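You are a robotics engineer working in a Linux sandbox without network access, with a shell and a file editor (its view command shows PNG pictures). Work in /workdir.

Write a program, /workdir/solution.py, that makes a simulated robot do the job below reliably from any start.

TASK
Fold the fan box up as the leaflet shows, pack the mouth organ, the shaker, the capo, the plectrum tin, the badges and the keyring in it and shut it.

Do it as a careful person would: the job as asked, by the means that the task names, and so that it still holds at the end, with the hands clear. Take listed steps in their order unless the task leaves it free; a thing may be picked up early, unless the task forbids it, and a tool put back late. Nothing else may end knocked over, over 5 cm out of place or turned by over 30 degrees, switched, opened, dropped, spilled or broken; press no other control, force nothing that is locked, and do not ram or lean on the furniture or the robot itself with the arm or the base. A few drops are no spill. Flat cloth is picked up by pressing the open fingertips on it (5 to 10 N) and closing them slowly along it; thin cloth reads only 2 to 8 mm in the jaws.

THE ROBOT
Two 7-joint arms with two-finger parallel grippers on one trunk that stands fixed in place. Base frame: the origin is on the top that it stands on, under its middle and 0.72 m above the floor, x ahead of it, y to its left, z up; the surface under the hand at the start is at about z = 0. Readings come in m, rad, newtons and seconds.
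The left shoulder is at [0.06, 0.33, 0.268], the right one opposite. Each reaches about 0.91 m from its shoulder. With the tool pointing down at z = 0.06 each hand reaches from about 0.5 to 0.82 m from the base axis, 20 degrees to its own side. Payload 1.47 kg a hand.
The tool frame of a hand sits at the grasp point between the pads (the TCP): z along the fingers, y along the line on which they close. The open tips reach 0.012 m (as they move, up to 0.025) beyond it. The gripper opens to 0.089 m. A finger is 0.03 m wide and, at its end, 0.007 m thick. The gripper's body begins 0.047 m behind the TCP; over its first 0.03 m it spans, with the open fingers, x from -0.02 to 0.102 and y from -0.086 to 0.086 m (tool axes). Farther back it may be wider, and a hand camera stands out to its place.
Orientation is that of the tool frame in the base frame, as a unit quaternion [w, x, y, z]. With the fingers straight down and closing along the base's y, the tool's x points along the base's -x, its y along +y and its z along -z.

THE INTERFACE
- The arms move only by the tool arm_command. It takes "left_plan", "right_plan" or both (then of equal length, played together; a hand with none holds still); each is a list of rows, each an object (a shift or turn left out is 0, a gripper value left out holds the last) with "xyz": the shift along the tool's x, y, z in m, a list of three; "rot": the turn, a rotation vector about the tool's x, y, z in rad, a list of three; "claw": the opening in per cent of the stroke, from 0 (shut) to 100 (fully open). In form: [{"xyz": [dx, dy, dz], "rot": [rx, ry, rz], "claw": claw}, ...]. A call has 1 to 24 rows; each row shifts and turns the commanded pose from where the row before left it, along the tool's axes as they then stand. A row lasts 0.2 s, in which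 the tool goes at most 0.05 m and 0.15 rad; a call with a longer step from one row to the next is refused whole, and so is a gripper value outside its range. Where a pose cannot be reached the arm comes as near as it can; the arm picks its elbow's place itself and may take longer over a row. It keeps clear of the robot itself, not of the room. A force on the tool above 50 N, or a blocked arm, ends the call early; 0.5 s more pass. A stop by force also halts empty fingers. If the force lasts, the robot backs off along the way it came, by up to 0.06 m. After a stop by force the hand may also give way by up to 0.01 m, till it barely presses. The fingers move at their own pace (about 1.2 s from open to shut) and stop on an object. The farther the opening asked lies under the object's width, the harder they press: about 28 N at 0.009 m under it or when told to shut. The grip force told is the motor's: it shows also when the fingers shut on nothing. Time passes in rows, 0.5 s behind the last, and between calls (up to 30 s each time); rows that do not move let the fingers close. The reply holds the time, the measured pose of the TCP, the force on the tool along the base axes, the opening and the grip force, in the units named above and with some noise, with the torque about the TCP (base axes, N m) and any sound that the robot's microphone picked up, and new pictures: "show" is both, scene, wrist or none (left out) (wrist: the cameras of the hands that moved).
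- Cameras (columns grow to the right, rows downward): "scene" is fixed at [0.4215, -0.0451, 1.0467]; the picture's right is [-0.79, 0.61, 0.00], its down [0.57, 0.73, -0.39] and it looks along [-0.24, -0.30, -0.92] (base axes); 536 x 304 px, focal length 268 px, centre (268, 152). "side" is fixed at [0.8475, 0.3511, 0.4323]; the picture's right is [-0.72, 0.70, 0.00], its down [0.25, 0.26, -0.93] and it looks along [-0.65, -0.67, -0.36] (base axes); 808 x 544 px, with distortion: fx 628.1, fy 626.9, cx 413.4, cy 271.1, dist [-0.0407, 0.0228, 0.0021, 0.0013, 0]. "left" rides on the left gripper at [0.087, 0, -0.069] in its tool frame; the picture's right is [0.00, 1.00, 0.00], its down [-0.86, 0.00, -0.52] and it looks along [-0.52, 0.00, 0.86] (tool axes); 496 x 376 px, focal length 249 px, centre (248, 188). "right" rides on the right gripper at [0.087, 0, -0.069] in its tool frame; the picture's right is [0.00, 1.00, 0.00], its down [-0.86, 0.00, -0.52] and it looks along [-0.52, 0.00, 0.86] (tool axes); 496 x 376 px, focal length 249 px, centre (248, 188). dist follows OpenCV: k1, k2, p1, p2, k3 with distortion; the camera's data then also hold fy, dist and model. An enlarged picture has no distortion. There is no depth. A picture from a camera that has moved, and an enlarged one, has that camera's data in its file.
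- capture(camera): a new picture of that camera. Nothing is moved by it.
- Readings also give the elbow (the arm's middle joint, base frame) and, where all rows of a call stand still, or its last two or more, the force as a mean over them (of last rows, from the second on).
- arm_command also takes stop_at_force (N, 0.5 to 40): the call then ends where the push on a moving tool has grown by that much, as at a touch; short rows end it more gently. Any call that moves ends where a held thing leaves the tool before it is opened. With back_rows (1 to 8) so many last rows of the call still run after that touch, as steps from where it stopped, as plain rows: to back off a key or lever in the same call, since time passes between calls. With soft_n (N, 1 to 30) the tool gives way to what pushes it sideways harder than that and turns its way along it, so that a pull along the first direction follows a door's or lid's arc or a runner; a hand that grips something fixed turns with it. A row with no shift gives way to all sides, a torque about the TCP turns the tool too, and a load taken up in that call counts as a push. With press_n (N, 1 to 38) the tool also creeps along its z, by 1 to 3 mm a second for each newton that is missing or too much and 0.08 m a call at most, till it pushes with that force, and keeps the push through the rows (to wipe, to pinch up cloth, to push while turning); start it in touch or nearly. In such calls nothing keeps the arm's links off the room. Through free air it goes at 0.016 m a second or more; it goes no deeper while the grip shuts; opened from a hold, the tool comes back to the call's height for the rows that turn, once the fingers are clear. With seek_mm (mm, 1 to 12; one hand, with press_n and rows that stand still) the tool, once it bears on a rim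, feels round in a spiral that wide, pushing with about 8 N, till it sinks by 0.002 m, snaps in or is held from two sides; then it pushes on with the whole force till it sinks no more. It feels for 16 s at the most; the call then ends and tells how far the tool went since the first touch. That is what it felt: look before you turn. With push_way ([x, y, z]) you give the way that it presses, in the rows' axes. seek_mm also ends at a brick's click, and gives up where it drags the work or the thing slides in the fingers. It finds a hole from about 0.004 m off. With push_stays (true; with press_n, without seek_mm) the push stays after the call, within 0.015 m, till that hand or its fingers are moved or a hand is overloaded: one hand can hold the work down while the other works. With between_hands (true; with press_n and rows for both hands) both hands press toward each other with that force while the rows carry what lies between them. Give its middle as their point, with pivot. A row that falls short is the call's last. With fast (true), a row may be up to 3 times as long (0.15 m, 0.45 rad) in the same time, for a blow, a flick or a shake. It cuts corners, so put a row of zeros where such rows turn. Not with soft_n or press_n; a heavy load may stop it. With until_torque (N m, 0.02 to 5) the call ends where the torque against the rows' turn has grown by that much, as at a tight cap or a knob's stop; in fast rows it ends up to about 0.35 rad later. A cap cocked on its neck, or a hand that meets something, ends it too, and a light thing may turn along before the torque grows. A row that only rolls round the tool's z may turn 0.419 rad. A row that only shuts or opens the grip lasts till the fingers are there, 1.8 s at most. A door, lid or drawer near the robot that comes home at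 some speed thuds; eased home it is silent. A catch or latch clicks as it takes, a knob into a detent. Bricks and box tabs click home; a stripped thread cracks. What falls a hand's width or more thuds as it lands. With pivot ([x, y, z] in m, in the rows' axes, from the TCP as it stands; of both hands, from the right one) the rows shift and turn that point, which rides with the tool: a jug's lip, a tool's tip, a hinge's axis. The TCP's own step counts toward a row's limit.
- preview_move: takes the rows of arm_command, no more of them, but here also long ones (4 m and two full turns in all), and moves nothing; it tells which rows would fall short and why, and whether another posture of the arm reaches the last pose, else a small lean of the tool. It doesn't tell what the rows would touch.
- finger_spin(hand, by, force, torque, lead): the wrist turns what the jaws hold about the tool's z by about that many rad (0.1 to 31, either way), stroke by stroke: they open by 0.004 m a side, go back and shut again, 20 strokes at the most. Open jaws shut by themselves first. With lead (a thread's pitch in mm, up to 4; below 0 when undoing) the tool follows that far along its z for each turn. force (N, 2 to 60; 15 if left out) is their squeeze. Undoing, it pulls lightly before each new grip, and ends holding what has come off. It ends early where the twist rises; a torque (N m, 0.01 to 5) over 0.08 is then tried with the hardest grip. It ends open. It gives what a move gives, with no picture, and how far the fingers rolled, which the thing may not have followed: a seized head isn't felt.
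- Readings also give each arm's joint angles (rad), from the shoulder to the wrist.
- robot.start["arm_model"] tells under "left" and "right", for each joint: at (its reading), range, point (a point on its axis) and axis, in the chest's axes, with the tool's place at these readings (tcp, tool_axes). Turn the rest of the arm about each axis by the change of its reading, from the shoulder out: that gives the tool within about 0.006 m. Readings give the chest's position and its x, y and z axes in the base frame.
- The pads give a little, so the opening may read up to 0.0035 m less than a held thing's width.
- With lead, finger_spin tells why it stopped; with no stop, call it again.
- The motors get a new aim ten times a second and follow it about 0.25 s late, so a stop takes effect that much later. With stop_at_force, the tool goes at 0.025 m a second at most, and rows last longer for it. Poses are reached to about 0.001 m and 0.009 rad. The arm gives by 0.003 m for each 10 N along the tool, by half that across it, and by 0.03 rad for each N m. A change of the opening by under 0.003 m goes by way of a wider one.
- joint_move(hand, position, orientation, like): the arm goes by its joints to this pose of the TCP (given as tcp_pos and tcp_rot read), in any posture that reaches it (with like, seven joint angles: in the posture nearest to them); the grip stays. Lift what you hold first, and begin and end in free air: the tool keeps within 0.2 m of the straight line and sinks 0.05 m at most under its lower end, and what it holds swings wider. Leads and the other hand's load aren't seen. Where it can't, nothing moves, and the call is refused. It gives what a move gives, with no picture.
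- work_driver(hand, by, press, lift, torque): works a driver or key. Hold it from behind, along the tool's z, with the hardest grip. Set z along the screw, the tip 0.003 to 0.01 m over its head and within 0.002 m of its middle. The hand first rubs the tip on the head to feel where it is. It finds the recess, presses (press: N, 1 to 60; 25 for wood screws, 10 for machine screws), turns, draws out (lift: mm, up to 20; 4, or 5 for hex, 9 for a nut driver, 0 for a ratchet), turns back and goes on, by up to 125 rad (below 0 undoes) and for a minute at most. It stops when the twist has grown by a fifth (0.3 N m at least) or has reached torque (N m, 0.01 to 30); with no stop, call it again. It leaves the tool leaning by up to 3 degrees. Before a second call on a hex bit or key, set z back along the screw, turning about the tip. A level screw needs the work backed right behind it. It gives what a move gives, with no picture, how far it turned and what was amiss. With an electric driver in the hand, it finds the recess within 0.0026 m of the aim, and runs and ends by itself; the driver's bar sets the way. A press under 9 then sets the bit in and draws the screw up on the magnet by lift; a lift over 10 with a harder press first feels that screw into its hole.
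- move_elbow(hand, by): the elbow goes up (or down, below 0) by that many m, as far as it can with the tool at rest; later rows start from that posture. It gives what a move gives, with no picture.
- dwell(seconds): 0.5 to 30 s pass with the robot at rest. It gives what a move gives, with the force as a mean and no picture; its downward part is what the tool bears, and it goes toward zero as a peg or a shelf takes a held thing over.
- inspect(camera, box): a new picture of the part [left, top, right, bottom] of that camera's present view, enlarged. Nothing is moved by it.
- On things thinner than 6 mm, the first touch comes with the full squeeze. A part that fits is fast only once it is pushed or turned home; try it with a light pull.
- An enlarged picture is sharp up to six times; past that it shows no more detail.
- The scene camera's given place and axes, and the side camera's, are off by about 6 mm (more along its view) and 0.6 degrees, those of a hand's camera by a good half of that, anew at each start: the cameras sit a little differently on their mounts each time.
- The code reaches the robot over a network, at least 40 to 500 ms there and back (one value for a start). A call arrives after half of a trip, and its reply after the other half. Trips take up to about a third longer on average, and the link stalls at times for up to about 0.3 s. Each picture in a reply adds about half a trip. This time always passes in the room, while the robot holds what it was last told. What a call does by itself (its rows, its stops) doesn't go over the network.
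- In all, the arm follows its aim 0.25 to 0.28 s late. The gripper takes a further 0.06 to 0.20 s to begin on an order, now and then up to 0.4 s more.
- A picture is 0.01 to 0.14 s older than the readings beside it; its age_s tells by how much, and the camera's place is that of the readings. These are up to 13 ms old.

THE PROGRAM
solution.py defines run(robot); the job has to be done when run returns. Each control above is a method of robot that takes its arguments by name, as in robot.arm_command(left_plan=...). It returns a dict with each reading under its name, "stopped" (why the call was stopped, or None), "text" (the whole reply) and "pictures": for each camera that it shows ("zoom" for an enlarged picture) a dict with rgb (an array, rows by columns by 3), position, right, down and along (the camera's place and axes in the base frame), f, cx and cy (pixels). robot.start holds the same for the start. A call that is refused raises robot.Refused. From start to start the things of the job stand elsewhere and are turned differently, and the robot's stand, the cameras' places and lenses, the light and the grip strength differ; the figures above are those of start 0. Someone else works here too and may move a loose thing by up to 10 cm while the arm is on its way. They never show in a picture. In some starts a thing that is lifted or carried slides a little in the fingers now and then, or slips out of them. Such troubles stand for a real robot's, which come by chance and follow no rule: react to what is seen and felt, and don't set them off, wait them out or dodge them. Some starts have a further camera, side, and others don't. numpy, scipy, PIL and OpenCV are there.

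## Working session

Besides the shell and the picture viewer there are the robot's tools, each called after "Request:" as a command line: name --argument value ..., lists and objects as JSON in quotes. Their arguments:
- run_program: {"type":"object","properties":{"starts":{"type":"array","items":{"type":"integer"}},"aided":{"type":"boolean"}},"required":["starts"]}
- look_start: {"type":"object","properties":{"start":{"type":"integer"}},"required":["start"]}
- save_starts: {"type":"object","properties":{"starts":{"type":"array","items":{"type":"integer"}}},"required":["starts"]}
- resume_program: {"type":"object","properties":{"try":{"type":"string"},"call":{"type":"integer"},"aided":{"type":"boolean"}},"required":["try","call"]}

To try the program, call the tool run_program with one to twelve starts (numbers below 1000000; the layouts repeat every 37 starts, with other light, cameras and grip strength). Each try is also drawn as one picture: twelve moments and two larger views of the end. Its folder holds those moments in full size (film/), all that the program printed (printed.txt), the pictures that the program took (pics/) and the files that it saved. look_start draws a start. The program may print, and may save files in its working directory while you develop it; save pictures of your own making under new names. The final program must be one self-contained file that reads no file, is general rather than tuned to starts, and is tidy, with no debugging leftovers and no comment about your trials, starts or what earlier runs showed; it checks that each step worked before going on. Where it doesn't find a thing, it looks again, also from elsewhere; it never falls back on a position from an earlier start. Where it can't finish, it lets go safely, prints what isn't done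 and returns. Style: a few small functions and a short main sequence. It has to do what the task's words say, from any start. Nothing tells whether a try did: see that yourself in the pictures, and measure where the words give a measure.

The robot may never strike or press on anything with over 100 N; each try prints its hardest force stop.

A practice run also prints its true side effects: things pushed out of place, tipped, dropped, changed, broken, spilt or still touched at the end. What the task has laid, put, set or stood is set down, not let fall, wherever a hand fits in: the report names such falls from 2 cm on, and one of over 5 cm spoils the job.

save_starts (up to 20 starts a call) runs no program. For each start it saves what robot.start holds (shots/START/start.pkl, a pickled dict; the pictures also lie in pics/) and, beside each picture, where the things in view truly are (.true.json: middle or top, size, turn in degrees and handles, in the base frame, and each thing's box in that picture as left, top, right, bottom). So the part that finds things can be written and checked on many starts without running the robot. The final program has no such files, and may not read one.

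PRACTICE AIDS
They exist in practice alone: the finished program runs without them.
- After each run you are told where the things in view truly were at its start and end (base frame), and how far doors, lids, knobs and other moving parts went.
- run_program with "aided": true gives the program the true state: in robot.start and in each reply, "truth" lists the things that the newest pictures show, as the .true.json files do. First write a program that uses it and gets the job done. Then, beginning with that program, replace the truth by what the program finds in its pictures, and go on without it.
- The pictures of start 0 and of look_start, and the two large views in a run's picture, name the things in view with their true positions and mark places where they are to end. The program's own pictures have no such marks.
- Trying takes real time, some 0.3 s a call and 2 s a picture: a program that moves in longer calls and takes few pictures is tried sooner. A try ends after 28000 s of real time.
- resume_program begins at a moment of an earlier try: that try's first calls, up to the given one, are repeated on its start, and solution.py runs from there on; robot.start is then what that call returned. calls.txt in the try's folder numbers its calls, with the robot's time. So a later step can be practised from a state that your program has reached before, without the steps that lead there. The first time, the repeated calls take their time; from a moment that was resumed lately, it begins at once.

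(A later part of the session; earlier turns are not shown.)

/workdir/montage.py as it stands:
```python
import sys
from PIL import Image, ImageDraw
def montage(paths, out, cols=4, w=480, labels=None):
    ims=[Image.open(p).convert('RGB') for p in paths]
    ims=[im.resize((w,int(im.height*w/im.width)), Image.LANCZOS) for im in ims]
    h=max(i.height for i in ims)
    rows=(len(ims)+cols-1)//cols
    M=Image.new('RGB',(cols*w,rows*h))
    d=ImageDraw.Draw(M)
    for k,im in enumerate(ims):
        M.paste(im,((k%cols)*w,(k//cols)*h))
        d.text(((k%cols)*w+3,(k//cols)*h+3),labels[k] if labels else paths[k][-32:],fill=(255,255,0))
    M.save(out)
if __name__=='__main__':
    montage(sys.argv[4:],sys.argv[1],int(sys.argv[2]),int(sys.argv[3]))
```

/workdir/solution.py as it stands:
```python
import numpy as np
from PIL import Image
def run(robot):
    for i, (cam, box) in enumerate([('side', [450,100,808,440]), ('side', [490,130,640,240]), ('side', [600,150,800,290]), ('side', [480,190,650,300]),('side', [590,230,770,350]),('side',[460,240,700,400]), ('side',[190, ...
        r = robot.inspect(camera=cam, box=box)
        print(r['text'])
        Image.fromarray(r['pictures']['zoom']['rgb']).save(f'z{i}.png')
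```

View /workdir/pics/leaf.png

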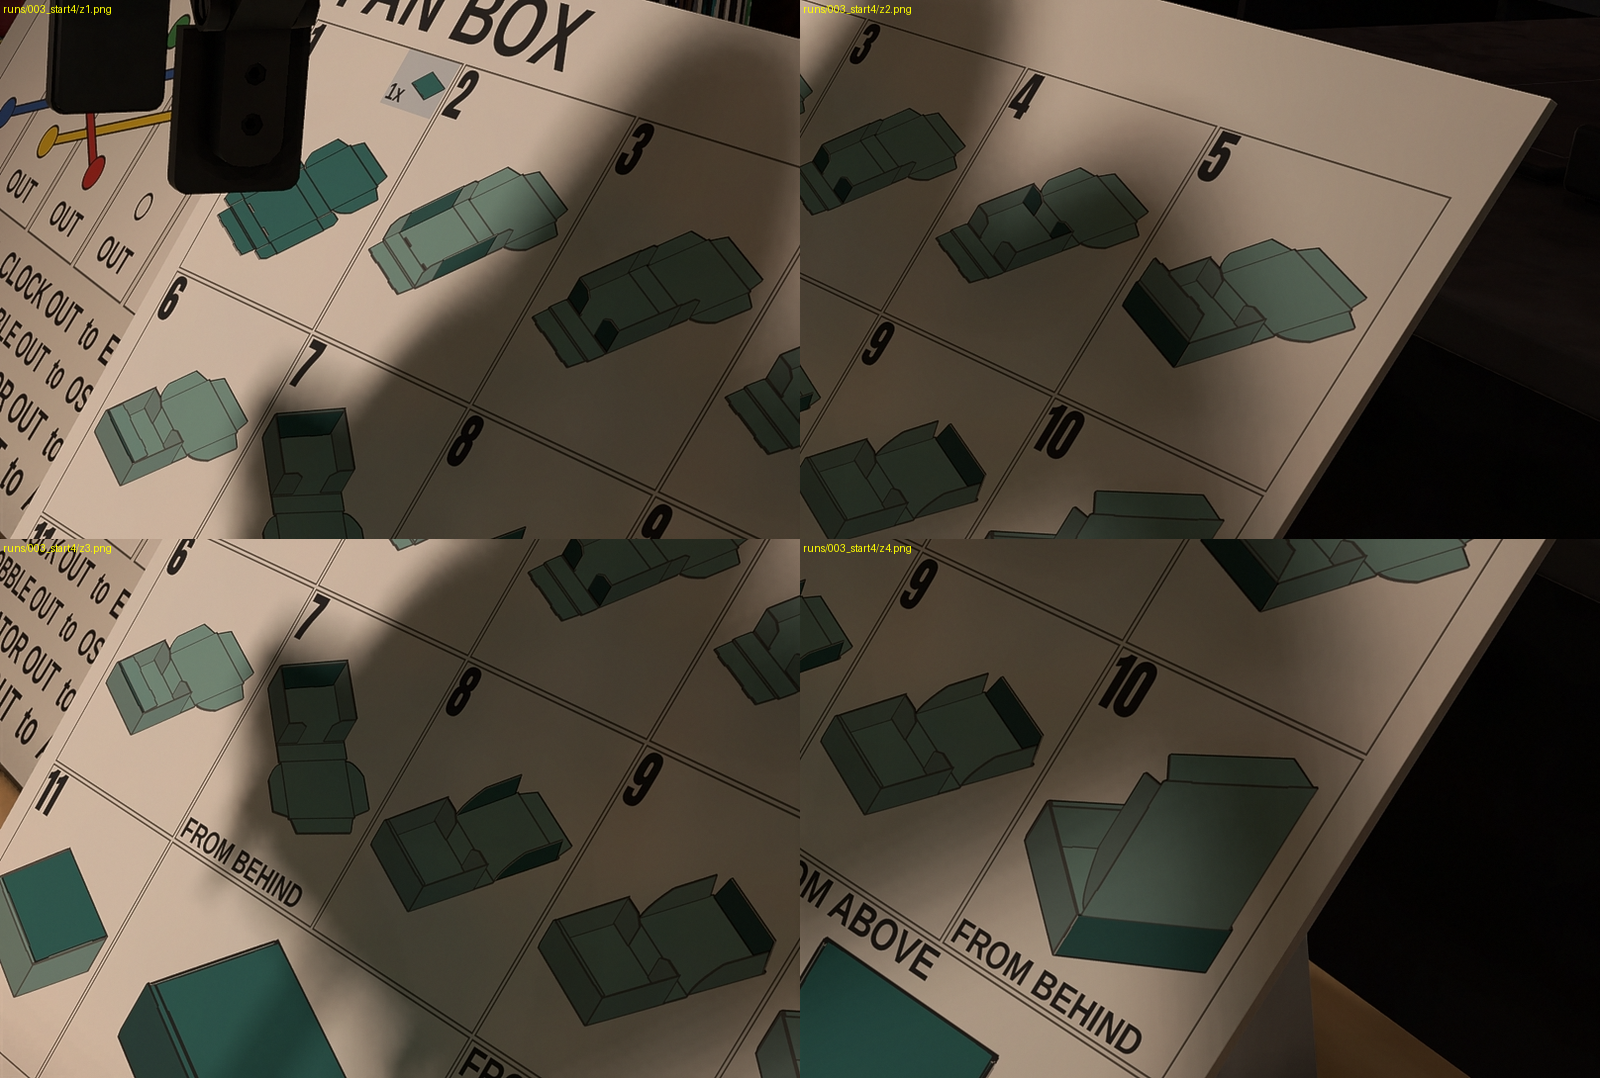

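View /workdir/runs/003_start4/z6.png

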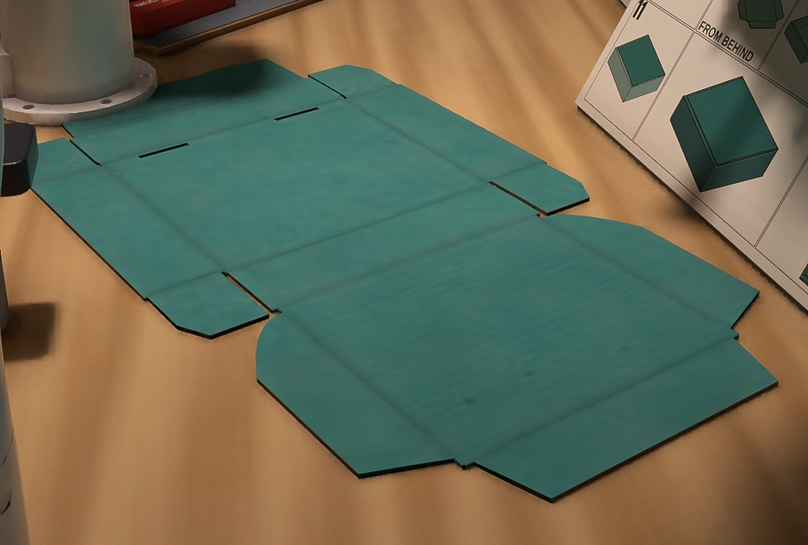

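```bash
cd /workdir; python3 -m pip list 2>/dev/null; which gcc g++ cc clang; cat runs/003_start4/calls.txt; python3 - <<'EOF'
import pickle
s=pickle.load(open('shots/1/start.pkl','rb'))
print(s.keys())
for k,v in s['pictures'].items(): print(k,{a:(b if a!='rgb' else b.shape) for a,b in v.items()})
print(s['arm_model'])
EOF
```

```text
1 0.3 s inspect
2 1.2 s inspect
3 2.2 s inspect
4 3.1 s inspect
5 4.1 s inspect
6 5.0 s inspect
7 5.9 s inspect
dict_keys(['stopped', 'text', 'time', 'left_tcp_pos', 'left_tcp_rot', 'left_wrist_force', 'left_ft_torque', 'left_opening', 'left_finger_force', 'left_joint angles', 'left_elbow', 'right_tcp_pos', 'right_tcp_rot', 'right_wrist_force', 'right_ft_torque', 'right_opening', 'right_finger_force', 'right_joint angles', 'right_elbow', 'chest position', 'chest axes', 'pictures', 'arm_model'])
scene {'position': array([ 0.344 , -0.2272,  1.12  ]), 'right': array([0.9659, 0.259 , 0.    ]), 'down': array([ 0.2484, -0.9264, -0.283 ]), 'along': array([-0.0733,  0.2733, -0.9591]), 'f': 271.5, 'cx': 268.0, 'cy': 152.0, 'age_s': 0.106, 'rgb': (304, 536, 3)}
right {'position': array([ 0.3637, -0.4532,  0.3199]), 'right': array([1.e-04, 1.e+00, 5.e-04]), 'down': array([ 8.551e-01, -4.000e-04,  5.185e-01]), 'along': array([ 5.185e-01,  3.000e-04, -8.551e-01]), 'f': 249.4, 'cx': 248.0, 'cy': 188.0, 'age_s': 0.103, 'rgb': (376, 496, 3)}
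left {'position': array([0.43  , 0.0155, 0.3727]), 'right': array([6.e-04, 1.e+00, 6.e-04]), 'down': array([ 8.551e-01, -8.000e-04,  5.184e-01]), 'along': array([ 5.184e-01,  2.000e-04, -8.551e-01]), 'f': 249.4, 'cx': 248.0, 'cy': 188.0, 'age_s': 0.122, 'rgb': (376, 496, 3)}
side {'position': array([0.6062, 2.8333, 0.5728]), 'right': array([-0.9892,  0.1465,  0.    ]), 'down': array([ 0.0231,  0.1558, -0.9875]), 'along': array([-0.1446, -0.9769, -0.1575]), 'f': 710.1, 'cx': 413.4, 'cy': 271.1, 'fy': 708.8, 'dist': array([-0.0407,  0.0228,  0.0021,  0.0013,  0.    ]), 'model': 'radial', 'age_s': 0.132, 'rgb': (544, 808, 3)}
{'left': {'at': [0.23894, 0.28397, 0.43773, 1.49418, -0.12113, 1.39033, -2.45847], 'range': [[-3.05433, 3.05433], [-2.02458, 2.05949], [-3.05433, 3.05433], [-0.05236, 3.15905], [-3.05433, 3.05433], [-1.65806, 3.10669], [-3.05433, 3.05433]], 'point': [[0.06, 0.33, 0.0], [0.06, 0.33, 0.0], [0.1398, 0.3106, 0.2813], [0.1789, 0.2781, 0.268], [0.4568, 0.064, 0.2821], [0.4568, 0.064, 0.2821], [0.5157, 0.016, 0.1851]], 'axis': [[0.0, 0.0, -1.0], [0.2367, 0.9716, 0.0], [-0.2723, 0.0663, -0.9599], [0.6098, 0.7836, -0.1188], [-0.763, 0.621, 0.1796], [0.6312, 0.7756, 0.0], [0.0, -0.0001, 1.0]], 'slides': [False, False, False, False, False, False, False], 'tcp': [0.5157, 0.016, 0.0353], 'tool_axes': [[-1.0, 0.0001, 0.0], [0.0001, 1.0, 0.0001], [0.0, 0.0001, -1.0]]}, 'right': {'at': [-1.17199, -0.31381, 0.78435, 2.19754, 0.23824, 1.18019, 2.63667], 'range': [[-3.05433, 3.05433], [-2.02458, 2.05949], [-3.05433, 3.05433], [-0.05236, 3.15905], [-3.05433, 3.05433], [-1.65806, 3.10669], [-3.05433, 3.05433]], 'point': [[0.06, -0.33, 0.0], [0.06, -0.33, 0.0], [0.0249, -0.2467, 0.2787], [0.0728, -0.2648, 0.2902], [0.3839, -0.4159, 0.2294], [0.3839, -0.4159, 0.2294], [0.4504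, -0.4526, 0.1324]], 'axis': [[0.0, 0.0, 1.0], [0.9216, 0.3882, 0.0], [-0.1198, 0.2845, 0.9512], [0.3914, 0.894, -0.2181], [0.8093, -0.4472, -0.3808], [0.4837, 0.8752, 0.0001], [0.0, 0.0001, -1.0]], 'slides': [False, False, False, False, False, False, False], 'tcp': [0.4504, -0.4526, -0.0174], 'tool_axes': [[-1.0, 0.0, 0.0], [0.0, 1.0, 0.0001], [0.0, 0.0001, -1.0]]}}which: no gcc in (/usr/local/sbin:/usr/local/bin:/usr/sbin:/usr/bin:/sbin:/bin)
which: no g++ in (/usr/local/sbin:/usr/local/bin:/usr/sbin:/usr/bin:/sbin:/bin)
which: no cc in (/usr/local/sbin:/usr/local/bin:/usr/sbin:/usr/bin:/sbin:/bin)
which: no clang in (/usr/local/sbin:/usr/local/bin:/usr/sbin:/usr/bin:/sbin:/bin)
```

```bash
cd /workdir; python3 -c "
import importlib
for m in ['numpy','scipy','cv2','PIL','mujoco','numba','matplotlib','torch','pybullet']:
    try: print(m, importlib.import_module(m).__version__)
    except Exception as e: print(m,'no')
"
mkdir -p dev; cat > dev/lib0.py <<'EOF'
import numpy as np, time
from scipy.spatial.transform import Rotation as Rot
from PIL import Image
np.set_printoptions(suppress=True, precision=4, linewidth=200)
HANDS = ('left', 'right')
def unit(v):
    v = np.asarray(v, float); return v / np.linalg.norm(v)
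def rot(v): return Rot.from_rotvec(v).as_matrix()
def rotvec(R): return Rot.from_matrix(R).as_rotvec()
def Rz(a): return rot([0, 0, a])
def tool(z, y):
    z = unit(z); y = np.asarray(y, float); y = unit(y - z * (y @ z))
    return np.column_stack([np.cross(y, z), y, z])
def toolx(z, x):
    z = unit(z); x = np.asarray(x, float); x = unit(x - z * (x @ z))
    return np.column_stack([x, np.cross(z, x), z])
def quat2R(q): return Rot.from_quat([q[1], q[2], q[3], q[0]]).as_matrix()
def R2quat(R):
    q = Rot.from_matrix(R).as_quat(); return [float(q[3]), float(q[0]), float(q[1]), float(q[2])]
class Bot:
    def __init__(s, robot):
        s.r = robot; s.last = robot.start; s.truth = {}; s.n = 0
        s.note(robot.start); s.cmd = {h: s.pose(h) for h in HANDS}
    def note(s, rep):
        if 'left_tcp_pos' in rep: s.last = rep
        for t in rep.get('truth', []) or []: s.truth[t['name']] = t
        return rep
    def pose(s, h): return np.array(s.last[h + '_tcp_pos']), quat2R(s.last[h + '_tcp_rot'])
    def force(s, h): return np.array(s.last[h + '_wrist_force'])
    def sync(s, h=None):
        for k in ([h] if h else HANDS): s.cmd[k] = s.pose(k)
    def go(s, left=None, right=None, step=0.03, turn=0.12, wait=0, **kw):
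        """left/right: list of (p,R,claw) waypoints of equal length"""
        W = {h: w for h, w in (('left', left), ('right', right)) if w is not None}
        W = {h: (w if isinstance(w, list) else [w]) for h, w in W.items()}
        rows = {h: [] for h in W}; cur = dict(s.cmd)
        for i in range(len(next(iter(W.values())))):
            n = 1
            for h in W:
                p, R = W[h][i][:2]
                n = max(n, int(np.ceil(np.linalg.norm(p - cur[h][0]) / step - 1e-6)), int(np.ceil(np.linalg.norm(rotvec(cur[h][1].T @ R)) / turn - 1e-6)))
            for h in W:
                p, R = W[h][i][:2]; p0, R0 = cur[h]; w = rotvec(R0.T @ R) / n
                for k in range(n):
                    row = {'xyz': ((R0 @ rot(w * k)).T @ (p - p0) / n).tolist(), 'rot': w.tolist()}
                    if len(W[h][i]) > 2 and W[h][i][2] is not None: row['claw'] = float(W[h][i][2])
                    rows[h].append(row)
                cur[h] = (np.array(p, float), R)
        for h in W: rows[h] += [{'xyz': [0, 0, 0]}] * wait
        N = len(next(iter(rows.values())))
        for a in range(0, N, 24):
            k2 = dict(kw)
            if a + 24 < N: k2.pop('show', None)
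            rep = s.note(s.r.arm_command(**{h + '_plan': rows[h][a:a + 24] for h in W}, **k2))
            if rep['stopped']:
                print('STOP', rep['stopped'])
                for h in W: s.sync(h)
                return rep
        for h in W: s.cmd[h] = cur[h]
        return rep
    def jm(s, h, p, R, like=None):
        kw = {} if like is None else {'like': list(map(float, like))}
        rep = s.note(s.r.joint_move(hand=h, position=list(map(float, p)), orientation=R2quat(R), **kw))
        s.cmd[h] = (np.array(p, float), R)
        return rep
    def snap(s, cam, name=None, box=None):
        rep = s.r.capture(camera=cam) if box is None else s.r.inspect(camera=cam, box=[int(b) for b in box])
        s.note(rep)
        pic = rep['pictures'][cam if box is None else 'zoom']
        if name: Image.fromarray(pic['rgb']).save(name + '.png')
        return pic
    def zoom_at(s, cam, p, half, name):
        c = s.r.start['pictures'][cam] if not hasattr(s, 'cams') else s.cams[cam]
        d = np.array(p) - c['position']; z = d @ c['along']
        u, v = c['cx'] + c['f'] * (d @ c['right']) / z, c['cy'] + c['f'] * (d @ c['down']) / z
        r = c['f'] * half / z; H, Wd = c['rgb'].shape[:2]
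        return s.snap(cam, name, [max(0, u - r), max(0, v - r * H / Wd), min(Wd, u + r), min(H, v + r * H / Wd)])
    def angles(s):
        return {k[8:]: t['now'] for k, t in s.truth.items() if k.startswith('fan box ') and 'now' in t}
    def boxframe(s):
        t = s.truth['fan box']; c = np.array(t['centre']); c[2] = 0
        return c, Rz(np.radians(t['yaw']))
    def st(s, tag='', hs=HANDS):
        print(tag, 't=%.1f' % s.last['time'], *[f"{h[0]}: p{s.pose(h)[0]} e{(s.pose(h)[0]-s.cmd[h][0])*1000} F{s.force(h)} o{s.last[h+'_opening']}" for h in hs])
EOF
cat > dev/e1.py <<'EOF'
def run(robot):
    b = Bot(robot); c, B = b.boxframe()
    D = tool([0,0,-1],[0,1,0])
    b.go(right=(np.array([0.36,-0.2,0.3]), D), left=(c+B@[0.12,0,0.3], D)); b.st()
    b.snap('left','top0')
    b.go(left=(c+B@[0.12,0.2,0.3], D)); b.st()
    b.snap('left','top1')
    # touch table with the closed fingers
    p = np.array([0.3,0.17,0.05])
    for claw in (100,50,0):
        b.go(left=(p, D, claw), wait=6); b.st('above')
        r = b.go(left=(p-[0,0,0.045], D), step=0.004, stop_at_force=3); print(r['text'][:100]); b.st('touch %d'%claw, ['left'])
        r = b.note(robot.dwell(seconds=0.5)); b.st('dwell', ['left'])
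        b.zoom_at('side', b.pose('left')[0]+[0,0,0.04], 0.13, 'touch%d'%claw)
        b.go(left=(p, D)); b.st('up',['left'])
    # push in to see whether the command persists
    b.go(left=(p-[0,0,0.024], D), step=0.005); b.st('push',['left'])
    b.go(left=(p-[0,0,0.026], D), step=0.005); b.st('push',['left'])
    b.go(left=(p-[0,0,0.026], D), step=0.005); b.st('push',['left'])
    b.go(left=(p-[0,0,0.026], D), step=0.005); b.st('push',['left'])
    r=b.go(left=(p, D)); b.st('up',['left'])
    print(r['text']); print(r.keys())
EOF
cat > mk.sh <<'EOF'
#!/bin/bash
cd /workdir; cat "$@" > solution.py
EOF
chmod +x mk.sh; ./mk.sh dev/lib0.py dev/e1.py
```

```text
numpy 2.3.5
scipy 1.16.1
cv2 4.12.0
PIL 12.3.0
mujoco 3.10.0
numba no
matplotlib no
torch no
pybullet no
```

Request:
run_program --starts '[17]' --aided true

```text
start 17: the program ran to its end; ended at 35 s after 24 calls; force stops 0; side effects: none; picture: runs/004_start17/film.png
truly, at the start (base frame, m): fan box middle [0.275, 0.207, 0.002], turned 6.0 degrees; mouth organ middle [0.392, -0.1, 0.019], turned 180.0 degrees; fan box inside top [0.274, 0.208, 0.003], turned 6.0 degrees; shaker middle [0.386, -0.26, 0.018], turned -179.0 degrees; capo middle [0.389, -0.18, 0.017], turned 176.0 degrees; plectrum tin middle [0.282, -0.096, 0.016], turned 175.0 degrees; badges middle [0.276, -0.256, 0.017], turned 178.0 degrees; keyring middle [0.279, -0.176, 0.018], turned -178.0 degrees; fan box right front ear middle [0.408, 0.102, 0.002], turned to -0.0 degrees (shut 90.0, open 0.0); fan box inner wall middle [0.292, 0.033, 0.002], turned to 0.0 degrees (shut 90.0, open 0.0); fan box wall top middle [0.289, 0.061, 0.002], turned to -0.0 degrees (shut 90.0, open 0.0); fan box right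 side middle [0.396, 0.219, 0.002], turned to 0.0 degrees (shut 90.0, open 0.0); fan box front wall middle [0.286, 0.09, 0.002], turned to -0.0 degrees (shut 90.0, open 0.0); gift board middle [0.344, -0.179, 0.004], turned 178.0 degrees; fan box right back ear middle [0.384, 0.335, 0.002], turned to 0.0 degrees (shut 90.0, open 0.0); fan box left front ear middle [0.165, 0.078, 0.002], turned to -0.0 degrees (shut 90.0, open 0.0)
truly, at the end (base frame, m): fan box middle [0.275, 0.206, 0.002], turned 6.0 degrees; mouth organ middle [0.392, -0.1, 0.019], turned 180.0 degrees; fan box inside top [0.275, 0.208, 0.003], turned 6.0 degrees; shaker middle [0.386, -0.26, 0.018], turned -179.0 degrees; capo middle [0.389, -0.18, 0.017], turned 176.0 degrees; plectrum tin middle [0.282, -0.096, 0.016], turned 175.0 degrees; badges middle [0.276, -0.256, 0.017], turned 178.0 degrees; keyring middle [0.279, -0.176, 0.018], turned -178.0 degrees; fan box front wall middle [0.286, 0.09, 0.002], turned to 0.0 degrees (shut 90.0, open 0.0); fan box right side middle [0.396, 0.219, 0.002], turned to 0.0 degrees (shut 90.0, open 0.0); fan box wall top middle [0.289, 0.061, 0.002], turned to -0.0 degrees (shut 90.0, open 0.0); fan box right front ear middle [0.408, 0.102, 0.002], turned to 0.0 degrees (shut 90.0, open 0.0); fan box inner wall middle [0.292, 0.033, 0.002], turned to -0.0 degrees (shut 90.0, open 0.0); fan box left side middle [0.153, 0.194, 0.002], turned to 0.0 degrees (shut 90.0, open 0.0); fan box back wall middle [0.263, 0.323, 0.002], turned to 0.0 degrees (shut 90.0, open 0.0); fan box left front ear middle [0.165, 0.078, 0.002], turned to 0.0 degrees (shut 90.0, open 0.0)
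truly, parts that move: fan box right front ear turns from 90 (shut) to 0 (open) degrees: -0 at the start, -0 to -0 on the way, 0 at the end; fan box inner wall turns from 90 (shut) to 0 (open) degrees: 0 at the start, 0 to 0 on the way, -0 at the end; fan box wall top turns from 90 (shut) to 0 (open) degrees: -0 at the start, -0 to -0 on the way, -0 at the end; fan box right side turns from 90 (shut) to 0 (open) degrees: 0 at the start, 0 to 0 on the way, 0 at the end; fan box front wall turns from 90 (shut) to 0 (open) degrees: -0 at the start, -0 to -0 on the way, 0 at the end; fan box right back ear turns from 90 (shut) to 0 (open) degrees: 0 at the start, 0 to 0 on the way, 0 at the end; fan box left front ear turns from 90 (shut) to 0 (open) degrees: -0 at the start, -0 to -0 on the way, 0 at the end; fan box back wall turns from 90 (shut) to 0 (open) degrees: -0 at the start, -0 to -0 on the way, 0 at the end
19.9 l: p[0.3003 0.1694 0.0265] e[0. 0. 0.] F[-0.1 -0.1  1.9] o0.0443
dwell t=21.1 l: p[0.3002 0.1695 0.0265] e[-0.1  0.1  0. ] F[0.4 0.4 0.6] o0.0443
up t=22.4 l: p[0.2977 0.1704 0.0501] e[-2.3  0.4  0.1] F[-0.5 -0.6  0.3] o0.0443
above t=25.1 l: p[0.2978 0.1702 0.05  ] e[-2.2  0.2  0. ] F[-0.4 -0.2  0.3] o0.0 r: p[ 0.3605 -0.2002  0.3008] e[ 0.5 -0.2  0.8] F[0.9 0.7 0. ] o0.0889
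STOP stopped in row 8 (left hand): the force on the tool changed by as much as was asked; the commanded pose now lies on the row's line, as far along as the tool got
time: 27.3
left_tcp_pos: [0.2995, 0.1706, 0.0275]
left_tcp_rot: [0.0, 0.0, 1.0, 0.0]
left_wrist_forc
touch 0 t=27.3 l: p[0.2995 0.1706 0.0275] e[0. 0. 0.] F[-0.8  0.8  0.4] o0.0
dwell t=28.4 l: p[0.2995 0.1706 0.0275] e[0. 0. 0.] F[ 0.2 -0.3  1.2] o0.0
up t=29.9 l: p[0.2987 0.1698 0.0488] e[-1.3 -0.2 -1.2] F[0.2 0.6 0.8] o0.0
push t=31.5 l: p[0.2996 0.17   0.0274] e[-0.4  0.   1.4] F[-0.9  2.4  4.9] o0.0
push t=32.4 l: p[0.2996 0.17   0.0272] e[-0.4  0.   3.2] F[-4.9  3.5 13.3] o0.0
push t=33.2 l: p[0.2996 0.17   0.0272] e[-0.4  0.   3.2] F[-5.1  2.5 13.8] o0.0
push t=34.1 l: p[0.2997 0.17   0.0272] e[-0.3  0.   3.2] F[-3.8  3.  13.7] o0.0
up t=34.9 l: p[0.2987 0.1705 0.0484] e[-1.3  0.5 -1.6] F[ 1.7 -1.5  0. ] o0.0
time: 34.9
left_tcp_pos: [0.2987, 0.1705, 0.0484]
left_tcp_rot: [0.001, 0.001, 1.0, -0.001]
left_wrist_force: [1.7, -1.5, 0.0]
left_ft_torque: [0.01, -0.02, 0.02]
left_opening: 0.0
left_finger_force: 11.4
left_joint angles: [0.972, -0.241, -0.436, 2.89, -0.222, 0.478, -2.398]
left_elbow: [0.0651, 0.3597, 0.5642]
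right_tcp_pos: [0.3605, -0.2003, 0.3008]
right_tcp_rot: [0.0, 0.0, 1.0, 0.0]
right_wrist_force: [-0.1, 0.0, 0.3]
right_ft_torque: [0.03, 0.01, -0.02]
right_opening: 0.0889
right_finger_force: 0.2
right_joint angles: [1.325, -0.714, -0.67, 2.293, -0.422, 1.456, -2.306]
right_elbow: [0.0521, -0.4952, 0.5177]
left joints allow a turn about the tool's z of: [1.222, -6.283]
chest position: [-0.0001, -0.0, 0.2679]
chest axes: [[1.0, 0.0, 0.0], [0.0, 1.0, 0.0], [0.0, 0.0, 1.0]]
dict_keys(['stopped', 'text', 'time', 'left_tcp_pos', 'left_tcp_rot', 'left_wrist_force', 'left_ft_torque', 'left_opening', 'left_finger_force', 'left_joint angles', 'left_elbow', 'right_tcp_pos', 'right_tcp_rot', 'right_wrist_force', 'right_ft_torque', 'right_opening', 'right_finger_force', 'right_joint angles', 'right_elbow', "left joints allow a turn about the tool's z of", 'chest position', 'chest axes', 'truth', 'pictures'])
```

```bash
cd /workdir; R=runs/004_start17; head -30 $R/printed.txt | cut -c1-220; python3 montage.py pics/m.png 3 620 $R/top0.png $R/top1.png $R/film/11*.png $R/touch100.png $R/touch50.png $R/touch0.png
```

```text
 t=2.0 l: p[0.3957 0.2199 0.2992] e[ 1.3574  0.3566 -0.8   ] F[-1.   0.1 -0.5] o0.0888 r: p[ 0.3604 -0.2002  0.3006] e[ 0.4 -0.2  0.6] F[0.2 0.4 0.1] o0.0889
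 t=4.4 l: p[0.3727 0.4184 0.2991] e[-0.7369 -0.0478 -0.9   ] F[-0.1 -0.3  0.4] o0.0888 r: p[ 0.3604 -0.2002  0.3008] e[ 0.4 -0.2  0.8] F[-0.5  0.6  0.2] o0.0889
above t=9.2 l: p[0.3006 0.1696 0.0499] e[ 0.6 -0.4 -0.1] F[ 0.3 -0.4  0.2] o0.0888 r: p[ 0.3605 -0.2002  0.3008] e[ 0.5 -0.2  0.8] F[-0.2 -0.6 -0.2] o0.0889
STOP stopped in row 11 (left hand): the force on the tool changed by as much as was asked; the commanded pose now lies on the row's line, as far along as the tool got
time: 12.1
left_tcp_pos: [0.3014, 0.1699, 0.0153]
left_tcp_rot: [0.0, 0.0, 1.0, 0.0]
left_wrist_forc
touch 100 t=12.1 l: p[0.3014 0.1699 0.0153] e[0. 0. 0.] F[0.1 0.8 1.1] o0.0888
dwell t=13.2 l: p[0.3008 0.1694 0.0153] e[-0.6 -0.5  0. ] F[0.2 0.  0.4] o0.0888
up t=14.8 l: p[0.2987 0.1705 0.0498] e[-1.3  0.5 -0.2] F[0.3 0.8 0.1] o0.0888
above t=17.6 l: p[0.2992 0.1706 0.05  ] e[-0.8  0.6  0. ] F[0.  0.  0.2] o0.0443 r: p[ 0.3605 -0.2002  0.3008] e[ 0.5 -0.2  0.8] F[ 0.  -0.5  0.4] o0.0889
STOP stopped in row 8 (left hand): the force on the tool changed by as much as was asked; the commanded pose now lies on the row's line, as far along as the tool got
time: 19.9
left_tcp_pos: [0.3003, 0.1694, 0.0265]
left_tcp_rot: [0.0, 0.0, 1.0, 0.0]
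left_wrist_forc
touch 50 t=19.9 l: p[0.3003 0.1694 0.0265] e[0. 0. 0.] F[-0.1 -0.1  1.9] o0.0443
dwell t=21.1 l: p[0.3002 0.1695 0.0265] e[-0.1  0.1  0. ] F[0.4 0.4 0.6] o0.0443
up t=22.4 l: p[0.2977 0.1704 0.0501] e[-2.3  0.4  0.1] F[-0.5 -0.6  0.3] o0.0443
above t=25.1 l: p[0.2978 0.1702 0.05  ] e[-2.2  0.2  0. ] F[-0.4 -0.2  0.3] o0.0 r: p[ 0.3605 -0.2002  0.3008] e[ 0.5 -0.2  0.8] F[0.9 0.7 0. ] o0.0889
STOP stopped in row 8 (left hand): the force on the tool changed by as much as was asked; the commanded pose now lies on the row's line, as far along as the tool got
time: 27.3
left_tcp_pos: [0.2995, 0.1706, 0.0275]
left_tcp_rot: [0.0, 0.0, 1.0, 0.0]
left_wrist_forc
touch 0 t=27.3 l: p[0.2995 0.1706 0.0275] e[0. 0. 0.] F[-0.8  0.8  0.4] o0.0
dwell t=28.4 l: p[0.2995 0.1706 0.0275] e[0. 0. 0.] F[ 0.2 -0.3  1.2] o0.0
up t=29.9 l: p[0.2987 0.1698 0.0488] e[-1.3 -0.2 -1.2] F[0.2 0.6 0.8] o0.0
push t=31.5 l: p[0.2996 0.17   0.0274] e[-0.4  0.   1.4] F[-0.9  2.4  4.9] o0.0
```

View /workdir/pics/m.png

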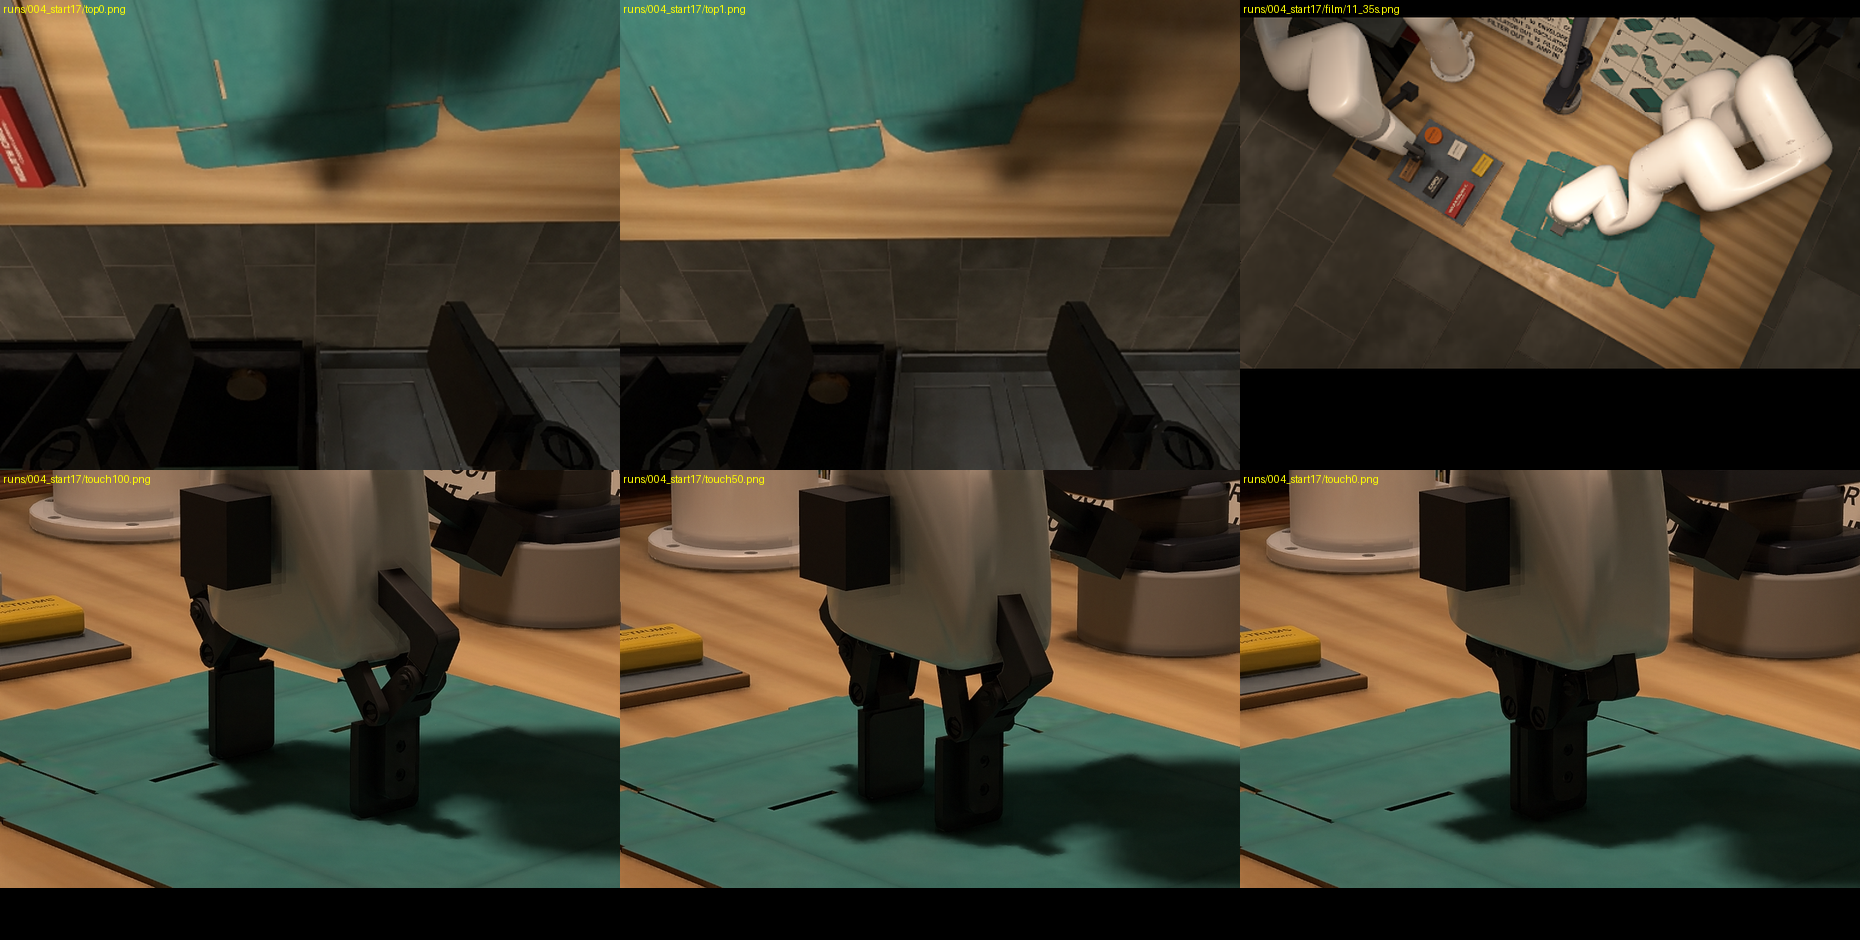

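```bash
cd /workdir; cat >> dev/lib0.py <<'EOF'
def tip(o): return np.sqrt(0.055**2 - (o / 2 - 0.009)**2) - 0.02974
def claw(o): return float(np.clip(o / 0.0888 * 100, 0, 100))
def place(pt, R, local): return np.asarray(pt) - R @ np.asarray(local)
def look(b, tag, cam='side', p=None, half=0.13):
    b.truth = {k: v for k, v in b.truth.items() if k == 'fan box'}
    if p is None: b.snap(cam, tag)
    else: b.zoom_at(cam, p, half, tag)
    t = b.truth['fan box']
    print('   ', tag, t['centre'], t['yaw'], t['tilt'], b.angles())
EOF
cat > dev/e2.py <<'EOF'
def run(robot):
    b = Bot(robot); c, B = b.boxframe()
    X, Y, Z = B.T
    h='left'
    b.go(right=(np.array([0.36,-0.25,0.3]), b.cmd['right'][1]))
    def R(t): # t: tilt, positive lifts the outer finger
        return rot(-Y*np.radians(t)) @ tool(-Z, X)
    o=0.074
    def at(xa, za, t, o): # inner pad tip
        return (place(c+X*xa+Z*za, R(t), [0,-o/2,tip(o)]), R(t), claw(o))
    xa=0.1475+0.003-o
    b.go(left=at(xa,0.05,-1.5,o), wait=3); b.st('above',[h])
    b.go(left=at(xa,0.006,-1.5,o), step=0.01, wait=1); b.st('near',[h])
    b.go(left=at(xa,0.0005,-1.5,o), step=0.002, wait=2); b.st('press',[h])
    P=c+X*0.12+Z*0.03
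    look(b,'a0',p=P)
    o=0.064
    b.go(left=at(xa+0.005,0.0005,-1.5,o), wait=3); b.st('squeeze',[h]); print(b.last['left_finger_force'])
    look(b,'a1',p=P)
    for t in (3,8,15,22):
        b.go(left=at(xa+0.005,0.0,t,o), turn=0.03, wait=2); b.st('lift',[h]); print(b.last['left_finger_force'])
        look(b,'a_%02d'%t,p=P)
    b.go(left=at(xa+0.005,0.003,22,0.08), wait=3); b.st('open',[h])
    b.go(left=at(xa+0.005,0.06,0,0.08), wait=3); b.st('away',[h])
    look(b,'b',p=P)
EOF
./mk.sh dev/lib0.py dev/e2.py
```

```text
(no output)
```

Request:
run_program --starts '[17]' --aided true

```text
start 17: the program ran to its end; ended at 24 s after 18 calls; force stops 0; side effects: none; picture: runs/005_start17/film.png
truly, at the start (base frame, m): fan box middle [0.275, 0.207, 0.002], turned 6.0 degrees; mouth organ middle [0.392, -0.1, 0.019], turned 180.0 degrees; fan box inside top [0.274, 0.208, 0.003], turned 6.0 degrees; shaker middle [0.386, -0.26, 0.018], turned -179.0 degrees; capo middle [0.389, -0.18, 0.017], turned 176.0 degrees; plectrum tin middle [0.282, -0.096, 0.016], turned 175.0 degrees; badges middle [0.276, -0.256, 0.017], turned 178.0 degrees; keyring middle [0.279, -0.176, 0.018], turned -178.0 degrees; fan box right front ear middle [0.408, 0.102, 0.002], turned to -0.0 degrees (shut 90.0, open 0.0); fan box inner wall middle [0.292, 0.033, 0.002], turned to 0.0 degrees (shut 90.0, open 0.0); fan box wall top middle [0.289, 0.061, 0.002], turned to -0.0 degrees (shut 90.0, open 0.0); fan box right side middle [0.396, 0.219, 0.002], turned to 0.0 degrees (shut 90.0, open 0.0); fan box front wall middle [0.286, 0.09, 0.002], turned to -0.0 degrees (shut 90.0, open 0.0); gift board middle [0.344, -0.179, 0.004], turned 178.0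 degrees; fan box right back ear middle [0.384, 0.335, 0.002], turned to 0.0 degrees (shut 90.0, open 0.0); fan box left front ear middle [0.165, 0.078, 0.002], turned to -0.0 degrees (shut 90.0, open 0.0)
truly, at the end (base frame, m): fan box middle [0.275, 0.207, 0.002], turned 6.0 degrees; mouth organ middle [0.392, -0.1, 0.019], turned 180.0 degrees; fan box inside top [0.274, 0.208, 0.003], turned 6.0 degrees; shaker middle [0.386, -0.26, 0.018], turned -179.0 degrees; capo middle [0.389, -0.18, 0.017], turned 176.0 degrees; plectrum tin middle [0.282, -0.096, 0.016], turned 175.0 degrees; badges middle [0.276, -0.256, 0.017], turned 178.0 degrees; keyring middle [0.279, -0.176, 0.018], turned -178.0 degrees; fan box right side middle [0.396, 0.219, 0.002], turned to 0.0 degrees (shut 90.0, open 0.0); fan box right front ear middle [0.408, 0.102, 0.002], turned to -0.0 degrees (shut 90.0, open 0.0); fan box right back ear middle [0.384, 0.335, 0.002], turned to 0.0 degrees (shut 90.0, open 0.0); fan box front wall middle [0.286, 0.09, 0.002], turned to -0.0 degrees (shut 90.0, open 0.0); fan box wall top middle [0.289, 0.061, 0.002], turned to -0.0 degrees (shut 90.0, open 0.0); fan box back wall middle [0.263, 0.323, 0.002], turned to -0.0 degrees (shut 90.0, open 0.0); fan box inner wall middle [0.292, 0.033, 0.002], turned to 0.0 degrees (shut 90.0, open 0.0); fan box left side middle [0.153, 0.195, 0.002], turned to 0.0 degrees (shut 90.0, open 0.0)
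truly, parts that move: fan box right front ear turns from 90 (shut) to 0 (open) degrees: -0 at the start, -0 to -0 on the way, -0 at the end; fan box inner wall turns from 90 (shut) to 0 (open) degrees: 0 at the start, 0 to 0 on the way, 0 at the end; fan box wall top turns from 90 (shut) to 0 (open) degrees: -0 at the start, -0 to -0 on the way, -0 at the end; fan box right side turns from 90 (shut) to 0 (open) degrees: 0 at the start, 0 to 0 on the way, 0 at the end; fan box front wall turns from 90 (shut) to 0 (open) degrees: -0 at the start, -0 to -0 on the way, -0 at the end; fan box right back ear turns from 90 (shut) to 0 (open) degrees: 0 at the start, 0 to 0 on the way, 0 at the end; fan box left front ear turns from 90 (shut) to 0 (open) degrees: -0 at the start, -0 to -0 on the way, -0 at the end; fan box back wall turns from 90 (shut) to 0 (open) degrees: -0 at the start, -0 to -0 on the way, -0 at the end
above t=5.7 l: p[0.3984 0.197  0.0907] e[ 10.0762 -21.9108  24.0754] F[-0.8 -0.5 -0.6] o0.0738
near t=7.0 l: p[0.3969 0.1957 0.0731] e[  8.5762 -23.2108  50.4754] F[-0.4  0.4  0.5] o0.0738
press t=8.6 l: p[0.3973 0.1956 0.0678] e[  8.9762 -23.3108  50.6754] F[0.  0.  0.2] o0.0738
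    a0 [0.275, 0.207, 0.002] 6.0 0 {'right side': 0.0, 'right front ear': -0.0, 'right back ear': 0.0, 'front wall': -0.0, 'wall top': -0.0, 'back wall': -0.0, 'inner wall': 0.0, 'left side': 0.0}
squeeze t=10.7 l: p[0.3969 0.1956 0.0697] e[  8.5063 -23.3182  49.8246] F[ 0.  -0.8  0.5] o0.064
0.0
    a1 [0.275, 0.207, 0.002] 6.0 0 {'right side': 0.0, 'right front ear': -0.0, 'right back ear': 0.0, 'front wall': -0.0, 'wall top': -0.0, 'back wall': -0.0, 'inner wall': 0.0, 'left side': 0.0}
lift t=13.0 l: p[0.3955 0.1946 0.0714] e[  8.7178 -24.1488  49.533 ] F[-0.4 -0.2 -0.1] o0.064
0.1
    a_03 [0.275, 0.207, 0.002] 6.0 0 {'right side': 0.0, 'right front ear': -0.0, 'right back ear': 0.0, 'front wall': -0.0, 'wall top': -0.0, 'back wall': -0.0, 'inner wall': 0.0, 'left side': 0.0}
lift t=15.1 l: p[0.3939 0.1936 0.0737] e[  9.1301 -24.9373  49.2233] F[ 0.4  0.7 -1. ] o0.064
0.0
    a_08 [0.275, 0.207, 0.002] 6.0 0 {'right side': 0.0, 'right front ear': -0.0, 'right back ear': 0.0, 'front wall': -0.0, 'wall top': -0.0, 'back wall': -0.0, 'inner wall': 0.0, 'left side': 0.0}
lift t=17.7 l: p[0.3907 0.193  0.0777] e[  9.1108 -25.203   49.8868] F[ 0.1 -0.2 -0.2] o0.064
0.1
    a_15 [0.275, 0.207, 0.002] 6.0 0 {'right side': 0.0, 'right front ear': -0.0, 'right back ear': 0.0, 'front wall': -0.0, 'wall top': -0.0, 'back wall': -0.0, 'inner wall': 0.0, 'left side': 0.0}
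lift t=20.2 l: p[0.3867 0.1917 0.0804] e[  8.6722 -26.1287  49.6649] F[-0.1  0.2 -0.7] o0.064
0.1
    a_22 [0.275, 0.207, 0.002] 6.0 0 {'right side': 0.0, 'right front ear': -0.0, 'right back ear': 0.0, 'front wall': -0.0, 'wall top': -0.0, 'back wall': -0.0, 'inner wall': 0.0, 'left side': 0.0}
open t=22.2 l: p[0.3948 0.1945 0.0817] e[  7.7081 -24.2813  49.167 ] F[0.7 0.  0.2] o0.0803
away t=24.2 l: p[0.4038 0.1973 0.1257] e[  7.9656 -22.4002  50.0087] F[-0.1  0.3  0.2] o0.0803
    b [0.275, 0.207, 0.002] 6.0 0 {'right side': 0.0, 'right front ear': -0.0, 'right back ear': 0.0, 'front wall': -0.0, 'wall top': -0.0, 'back wall': -0.0, 'inner wall': 0.0, 'left side': 0.0}
```

```bash
cd /workdir; cat >> dev/lib0.py <<'EOF'
def skew(a): return np.array([[0,-a[2],a[1]],[a[2],0,-a[0]],[-a[1],a[0],0]])
class Kin:
    def __init__(s, start, h):
        m = start['arm_model'][h]; ch = np.array(start['chest position'])
        s.q0 = np.array(m['at']); s.lo, s.hi = np.array(m['range']).T
        s.pt = np.array(m['point']) + ch; s.ax = np.array([unit(a) for a in m['axis']])
        s.tcp = np.array(m['tcp']) + ch; s.R0 = np.array(m['tool_axes']).T
        s.K = np.array([skew(a) for a in s.ax]); s.K2 = s.K @ s.K
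    def fk(s, q):
        R = np.eye(3); t = np.zeros(3); P = []; A = []
        d = q - s.q0
        for i in range(7):
            p = R @ s.pt[i] + t; P.append(p); A.append(R @ s.ax[i])
            R = R @ (np.eye(3) + np.sin(d[i]) * s.K[i] + (1 - np.cos(d[i])) * s.K2[i])
            t = p - R @ s.pt[i]
        return R @ s.tcp + t, R @ s.R0, np.array(P), np.array(A)
    def ik(s, p, R, q, iters=60, margin=0.03):
        q = np.array(q, float)
        for it in range(iters):
            x, Rx, P, A = s.fk(q)
            e = np.r_[p - x, 0.3 * rotvec(R @ Rx.T)]
            n = np.linalg.norm(e)
            if n < 3e-4: return q, True
            J = np.vstack([np.cross(A, x - P).T, 0.3 * A.T])
            free = np.ones(7)
            for _ in range(2):
                Jf = J * free
                dq = Jf.T @ np.linalg.solve(Jf @ Jf.T + 1e-4 * np.eye(6), e * min(1, 0.1 / n))
                blocked = ((q <= s.lo + margin) & (dq < 0)) | ((q >= s.hi - margin) & (dq > 0))
                if not blocked.any(): break
                free[blocked] = 0
            q = np.clip(q + dq, s.lo + margin, s.hi - margin)
        return q, False
    def seed(s, p, R):
        """natural elbow-up posture"""
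        sg = np.sign(s.ax[0][2]); w = p - R[:, 2] * 0.2
        az = np.arctan2(w[1] - s.pt[0][1], w[0] - s.pt[0][0])
        q = np.array([sg * az, 0.2, 0, 2.0, 0, 0.9, 0])
        x, Rx, P, A = s.fk(q)
        v = Rx.T @ R
        q[6] = np.arctan2(v[1, 0] - v[0, 1], v[0, 0] + v[1, 1]) * np.sign(A[6] @ Rx[:, 2])
        return np.clip(q, s.lo + 0.05, s.hi - 0.05)
    def natural(s, p, R): return s.ik(p, R, s.seed(p, R))
def _jn(s, h, p, R, claw=None):
    if not hasattr(s, 'kin'): s.kin = {k: Kin(s.r.start, k) for k in HANDS}
    q, ok = s.kin[h].natural(p, R)
    rep = s.jm(h, p, R, like=q)
    print('jn', h, ok, q, 'got', np.array(rep[h + '_joint angles']), rep['stopped'])
    return rep
Bot.jn = _jn
EOF
cat > dev/t_reach.py <<'EOF'
import pickle
exec(open('dev/lib0.py').read())
s=pickle.load(open('shots/17/start.pkl','rb'))
K={h:Kin(s,h) for h in HANDS}
print(K['left'].fk(np.array([0.972, -0.241, -0.436, 2.89, -0.222, 0.478, -2.398]))[0])
print(K['right'].fk(np.array([1.325, -0.714, -0.67, 2.293, -0.422, 1.456, -2.306]))[0])
for h in HANDS:
    x,R,P,A=K[h].fk(np.zeros(7)); print(h,x,R,P,A,sep='\n')
k=K['right']
for tilt in (-90,-60,-45,-30,0,30,45,60,90):
    out=[]
    for r in np.arange(0.05,0.95,0.025):
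        p=np.array([0.06+r,-0.33,0.05]); R=rot([0,-np.radians(tilt),0])@tool([0,0,-1],[0,1,0])@Rz(1.5)
        q,ok=k.natural(p,R)
        if ok: out.append(round(float(r),3))
    print('radial tilt',tilt,out[:1],out[-1:],len(out))
for tilt in (30,45,60,90):
    out=[]
    for r in np.arange(0.05,0.95,0.025):
        p=np.array([0.06+r,-0.33,0.05]); R=rot([np.radians(tilt),0,0])@tool([0,0,-1],[0,1,0])@Rz(1.5)
        q,ok=k.natural(p,R)
        if ok: out.append(round(float(r),3))
    print('side tilt',tilt,out[:1],out[-1:],len(out))
EOF
python3 dev/t_reach.py
```

```text
[0.2989 0.1703 0.0485]
[ 0.3603 -0.2001  0.3006]
left
[-0.0412  0.3299  1.1502]
[[-1.      0.0001  0.    ]
 [-0.0001 -1.     -0.0001]
 [ 0.     -0.0001  1.    ]]
[[ 0.0599  0.33    0.2679]
 [ 0.0599  0.33    0.2679]
 [ 0.0599  0.33    0.561 ]
 [ 0.1124  0.33    0.5609]
 [ 0.0349  0.33    0.9033]
 [ 0.0349  0.33    0.9033]
 [-0.0411  0.33    1.0004]]
[[ 0.      0.     -1.    ]
 [-0.0001  1.      0.    ]
 [ 0.     -0.0001 -1.    ]
 [ 0.      1.      0.    ]
 [ 0.      0.     -1.    ]
 [ 0.      1.      0.0001]
 [-0.      0.0001 -1.    ]]
right
[-0.0411 -0.33    1.1502]
[[-1.     -0.0004  0.    ]
 [ 0.0004 -1.     -0.0001]
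 [ 0.     -0.0001  1.    ]]
[[ 0.0599 -0.33    0.2679]
 [ 0.0599 -0.33    0.2679]
 [ 0.0599 -0.33    0.5609]
 [ 0.1124 -0.33    0.5609]
 [ 0.0349 -0.33    0.9035]
 [ 0.0349 -0.33    0.9035]
 [-0.041  -0.33    1.0004]]
[[ 0.      0.      1.    ]
 [ 0.0001  1.      0.    ]
 [ 0.      0.      1.    ]
 [ 0.0002  1.      0.    ]
 [ 0.     -0.0001  1.    ]
 [ 0.0003  1.      0.0001]
 [ 0.     -0.0001  1.    ]]
radial tilt -90 [0.05] [0.375] 14
radial tilt -60 [0.05] [0.45] 17
radial tilt -45 [0.05] [0.525] 20
radial tilt -30 [0.05] [0.575] 22
radial tilt 0 [0.2] [0.7] 21
radial tilt 30 [0.275] [0.825] 22
radial tilt 45 [0.3] [0.85] 23
radial tilt 60 [0.375] [0.875] 21
radial tilt 90 [0.05] [0.825] 27
side tilt 30 [0.15] [0.7] 23
side tilt 45 [0.1] [0.7] 25
side tilt 60 [0.05] [0.675] 26
side tilt 90 [0.05] [0.625] 24
```

```bash
cd /workdir; python3 - <<'EOF'
s=open('dev/e2.py').read()
s=s.replace("    b.go(left=at(xa,0.05,-1.5,o), wait=3)","    b.jn(h,*at(xa,0.15,-1.5,o)[:2])\n    b.go(left=at(xa,0.05,-1.5,o), wait=3)")
open('dev/e2.py','w').write(s)
EOF
./mk.sh dev/lib0.py dev/e2.py
```

```text
(no output)
```

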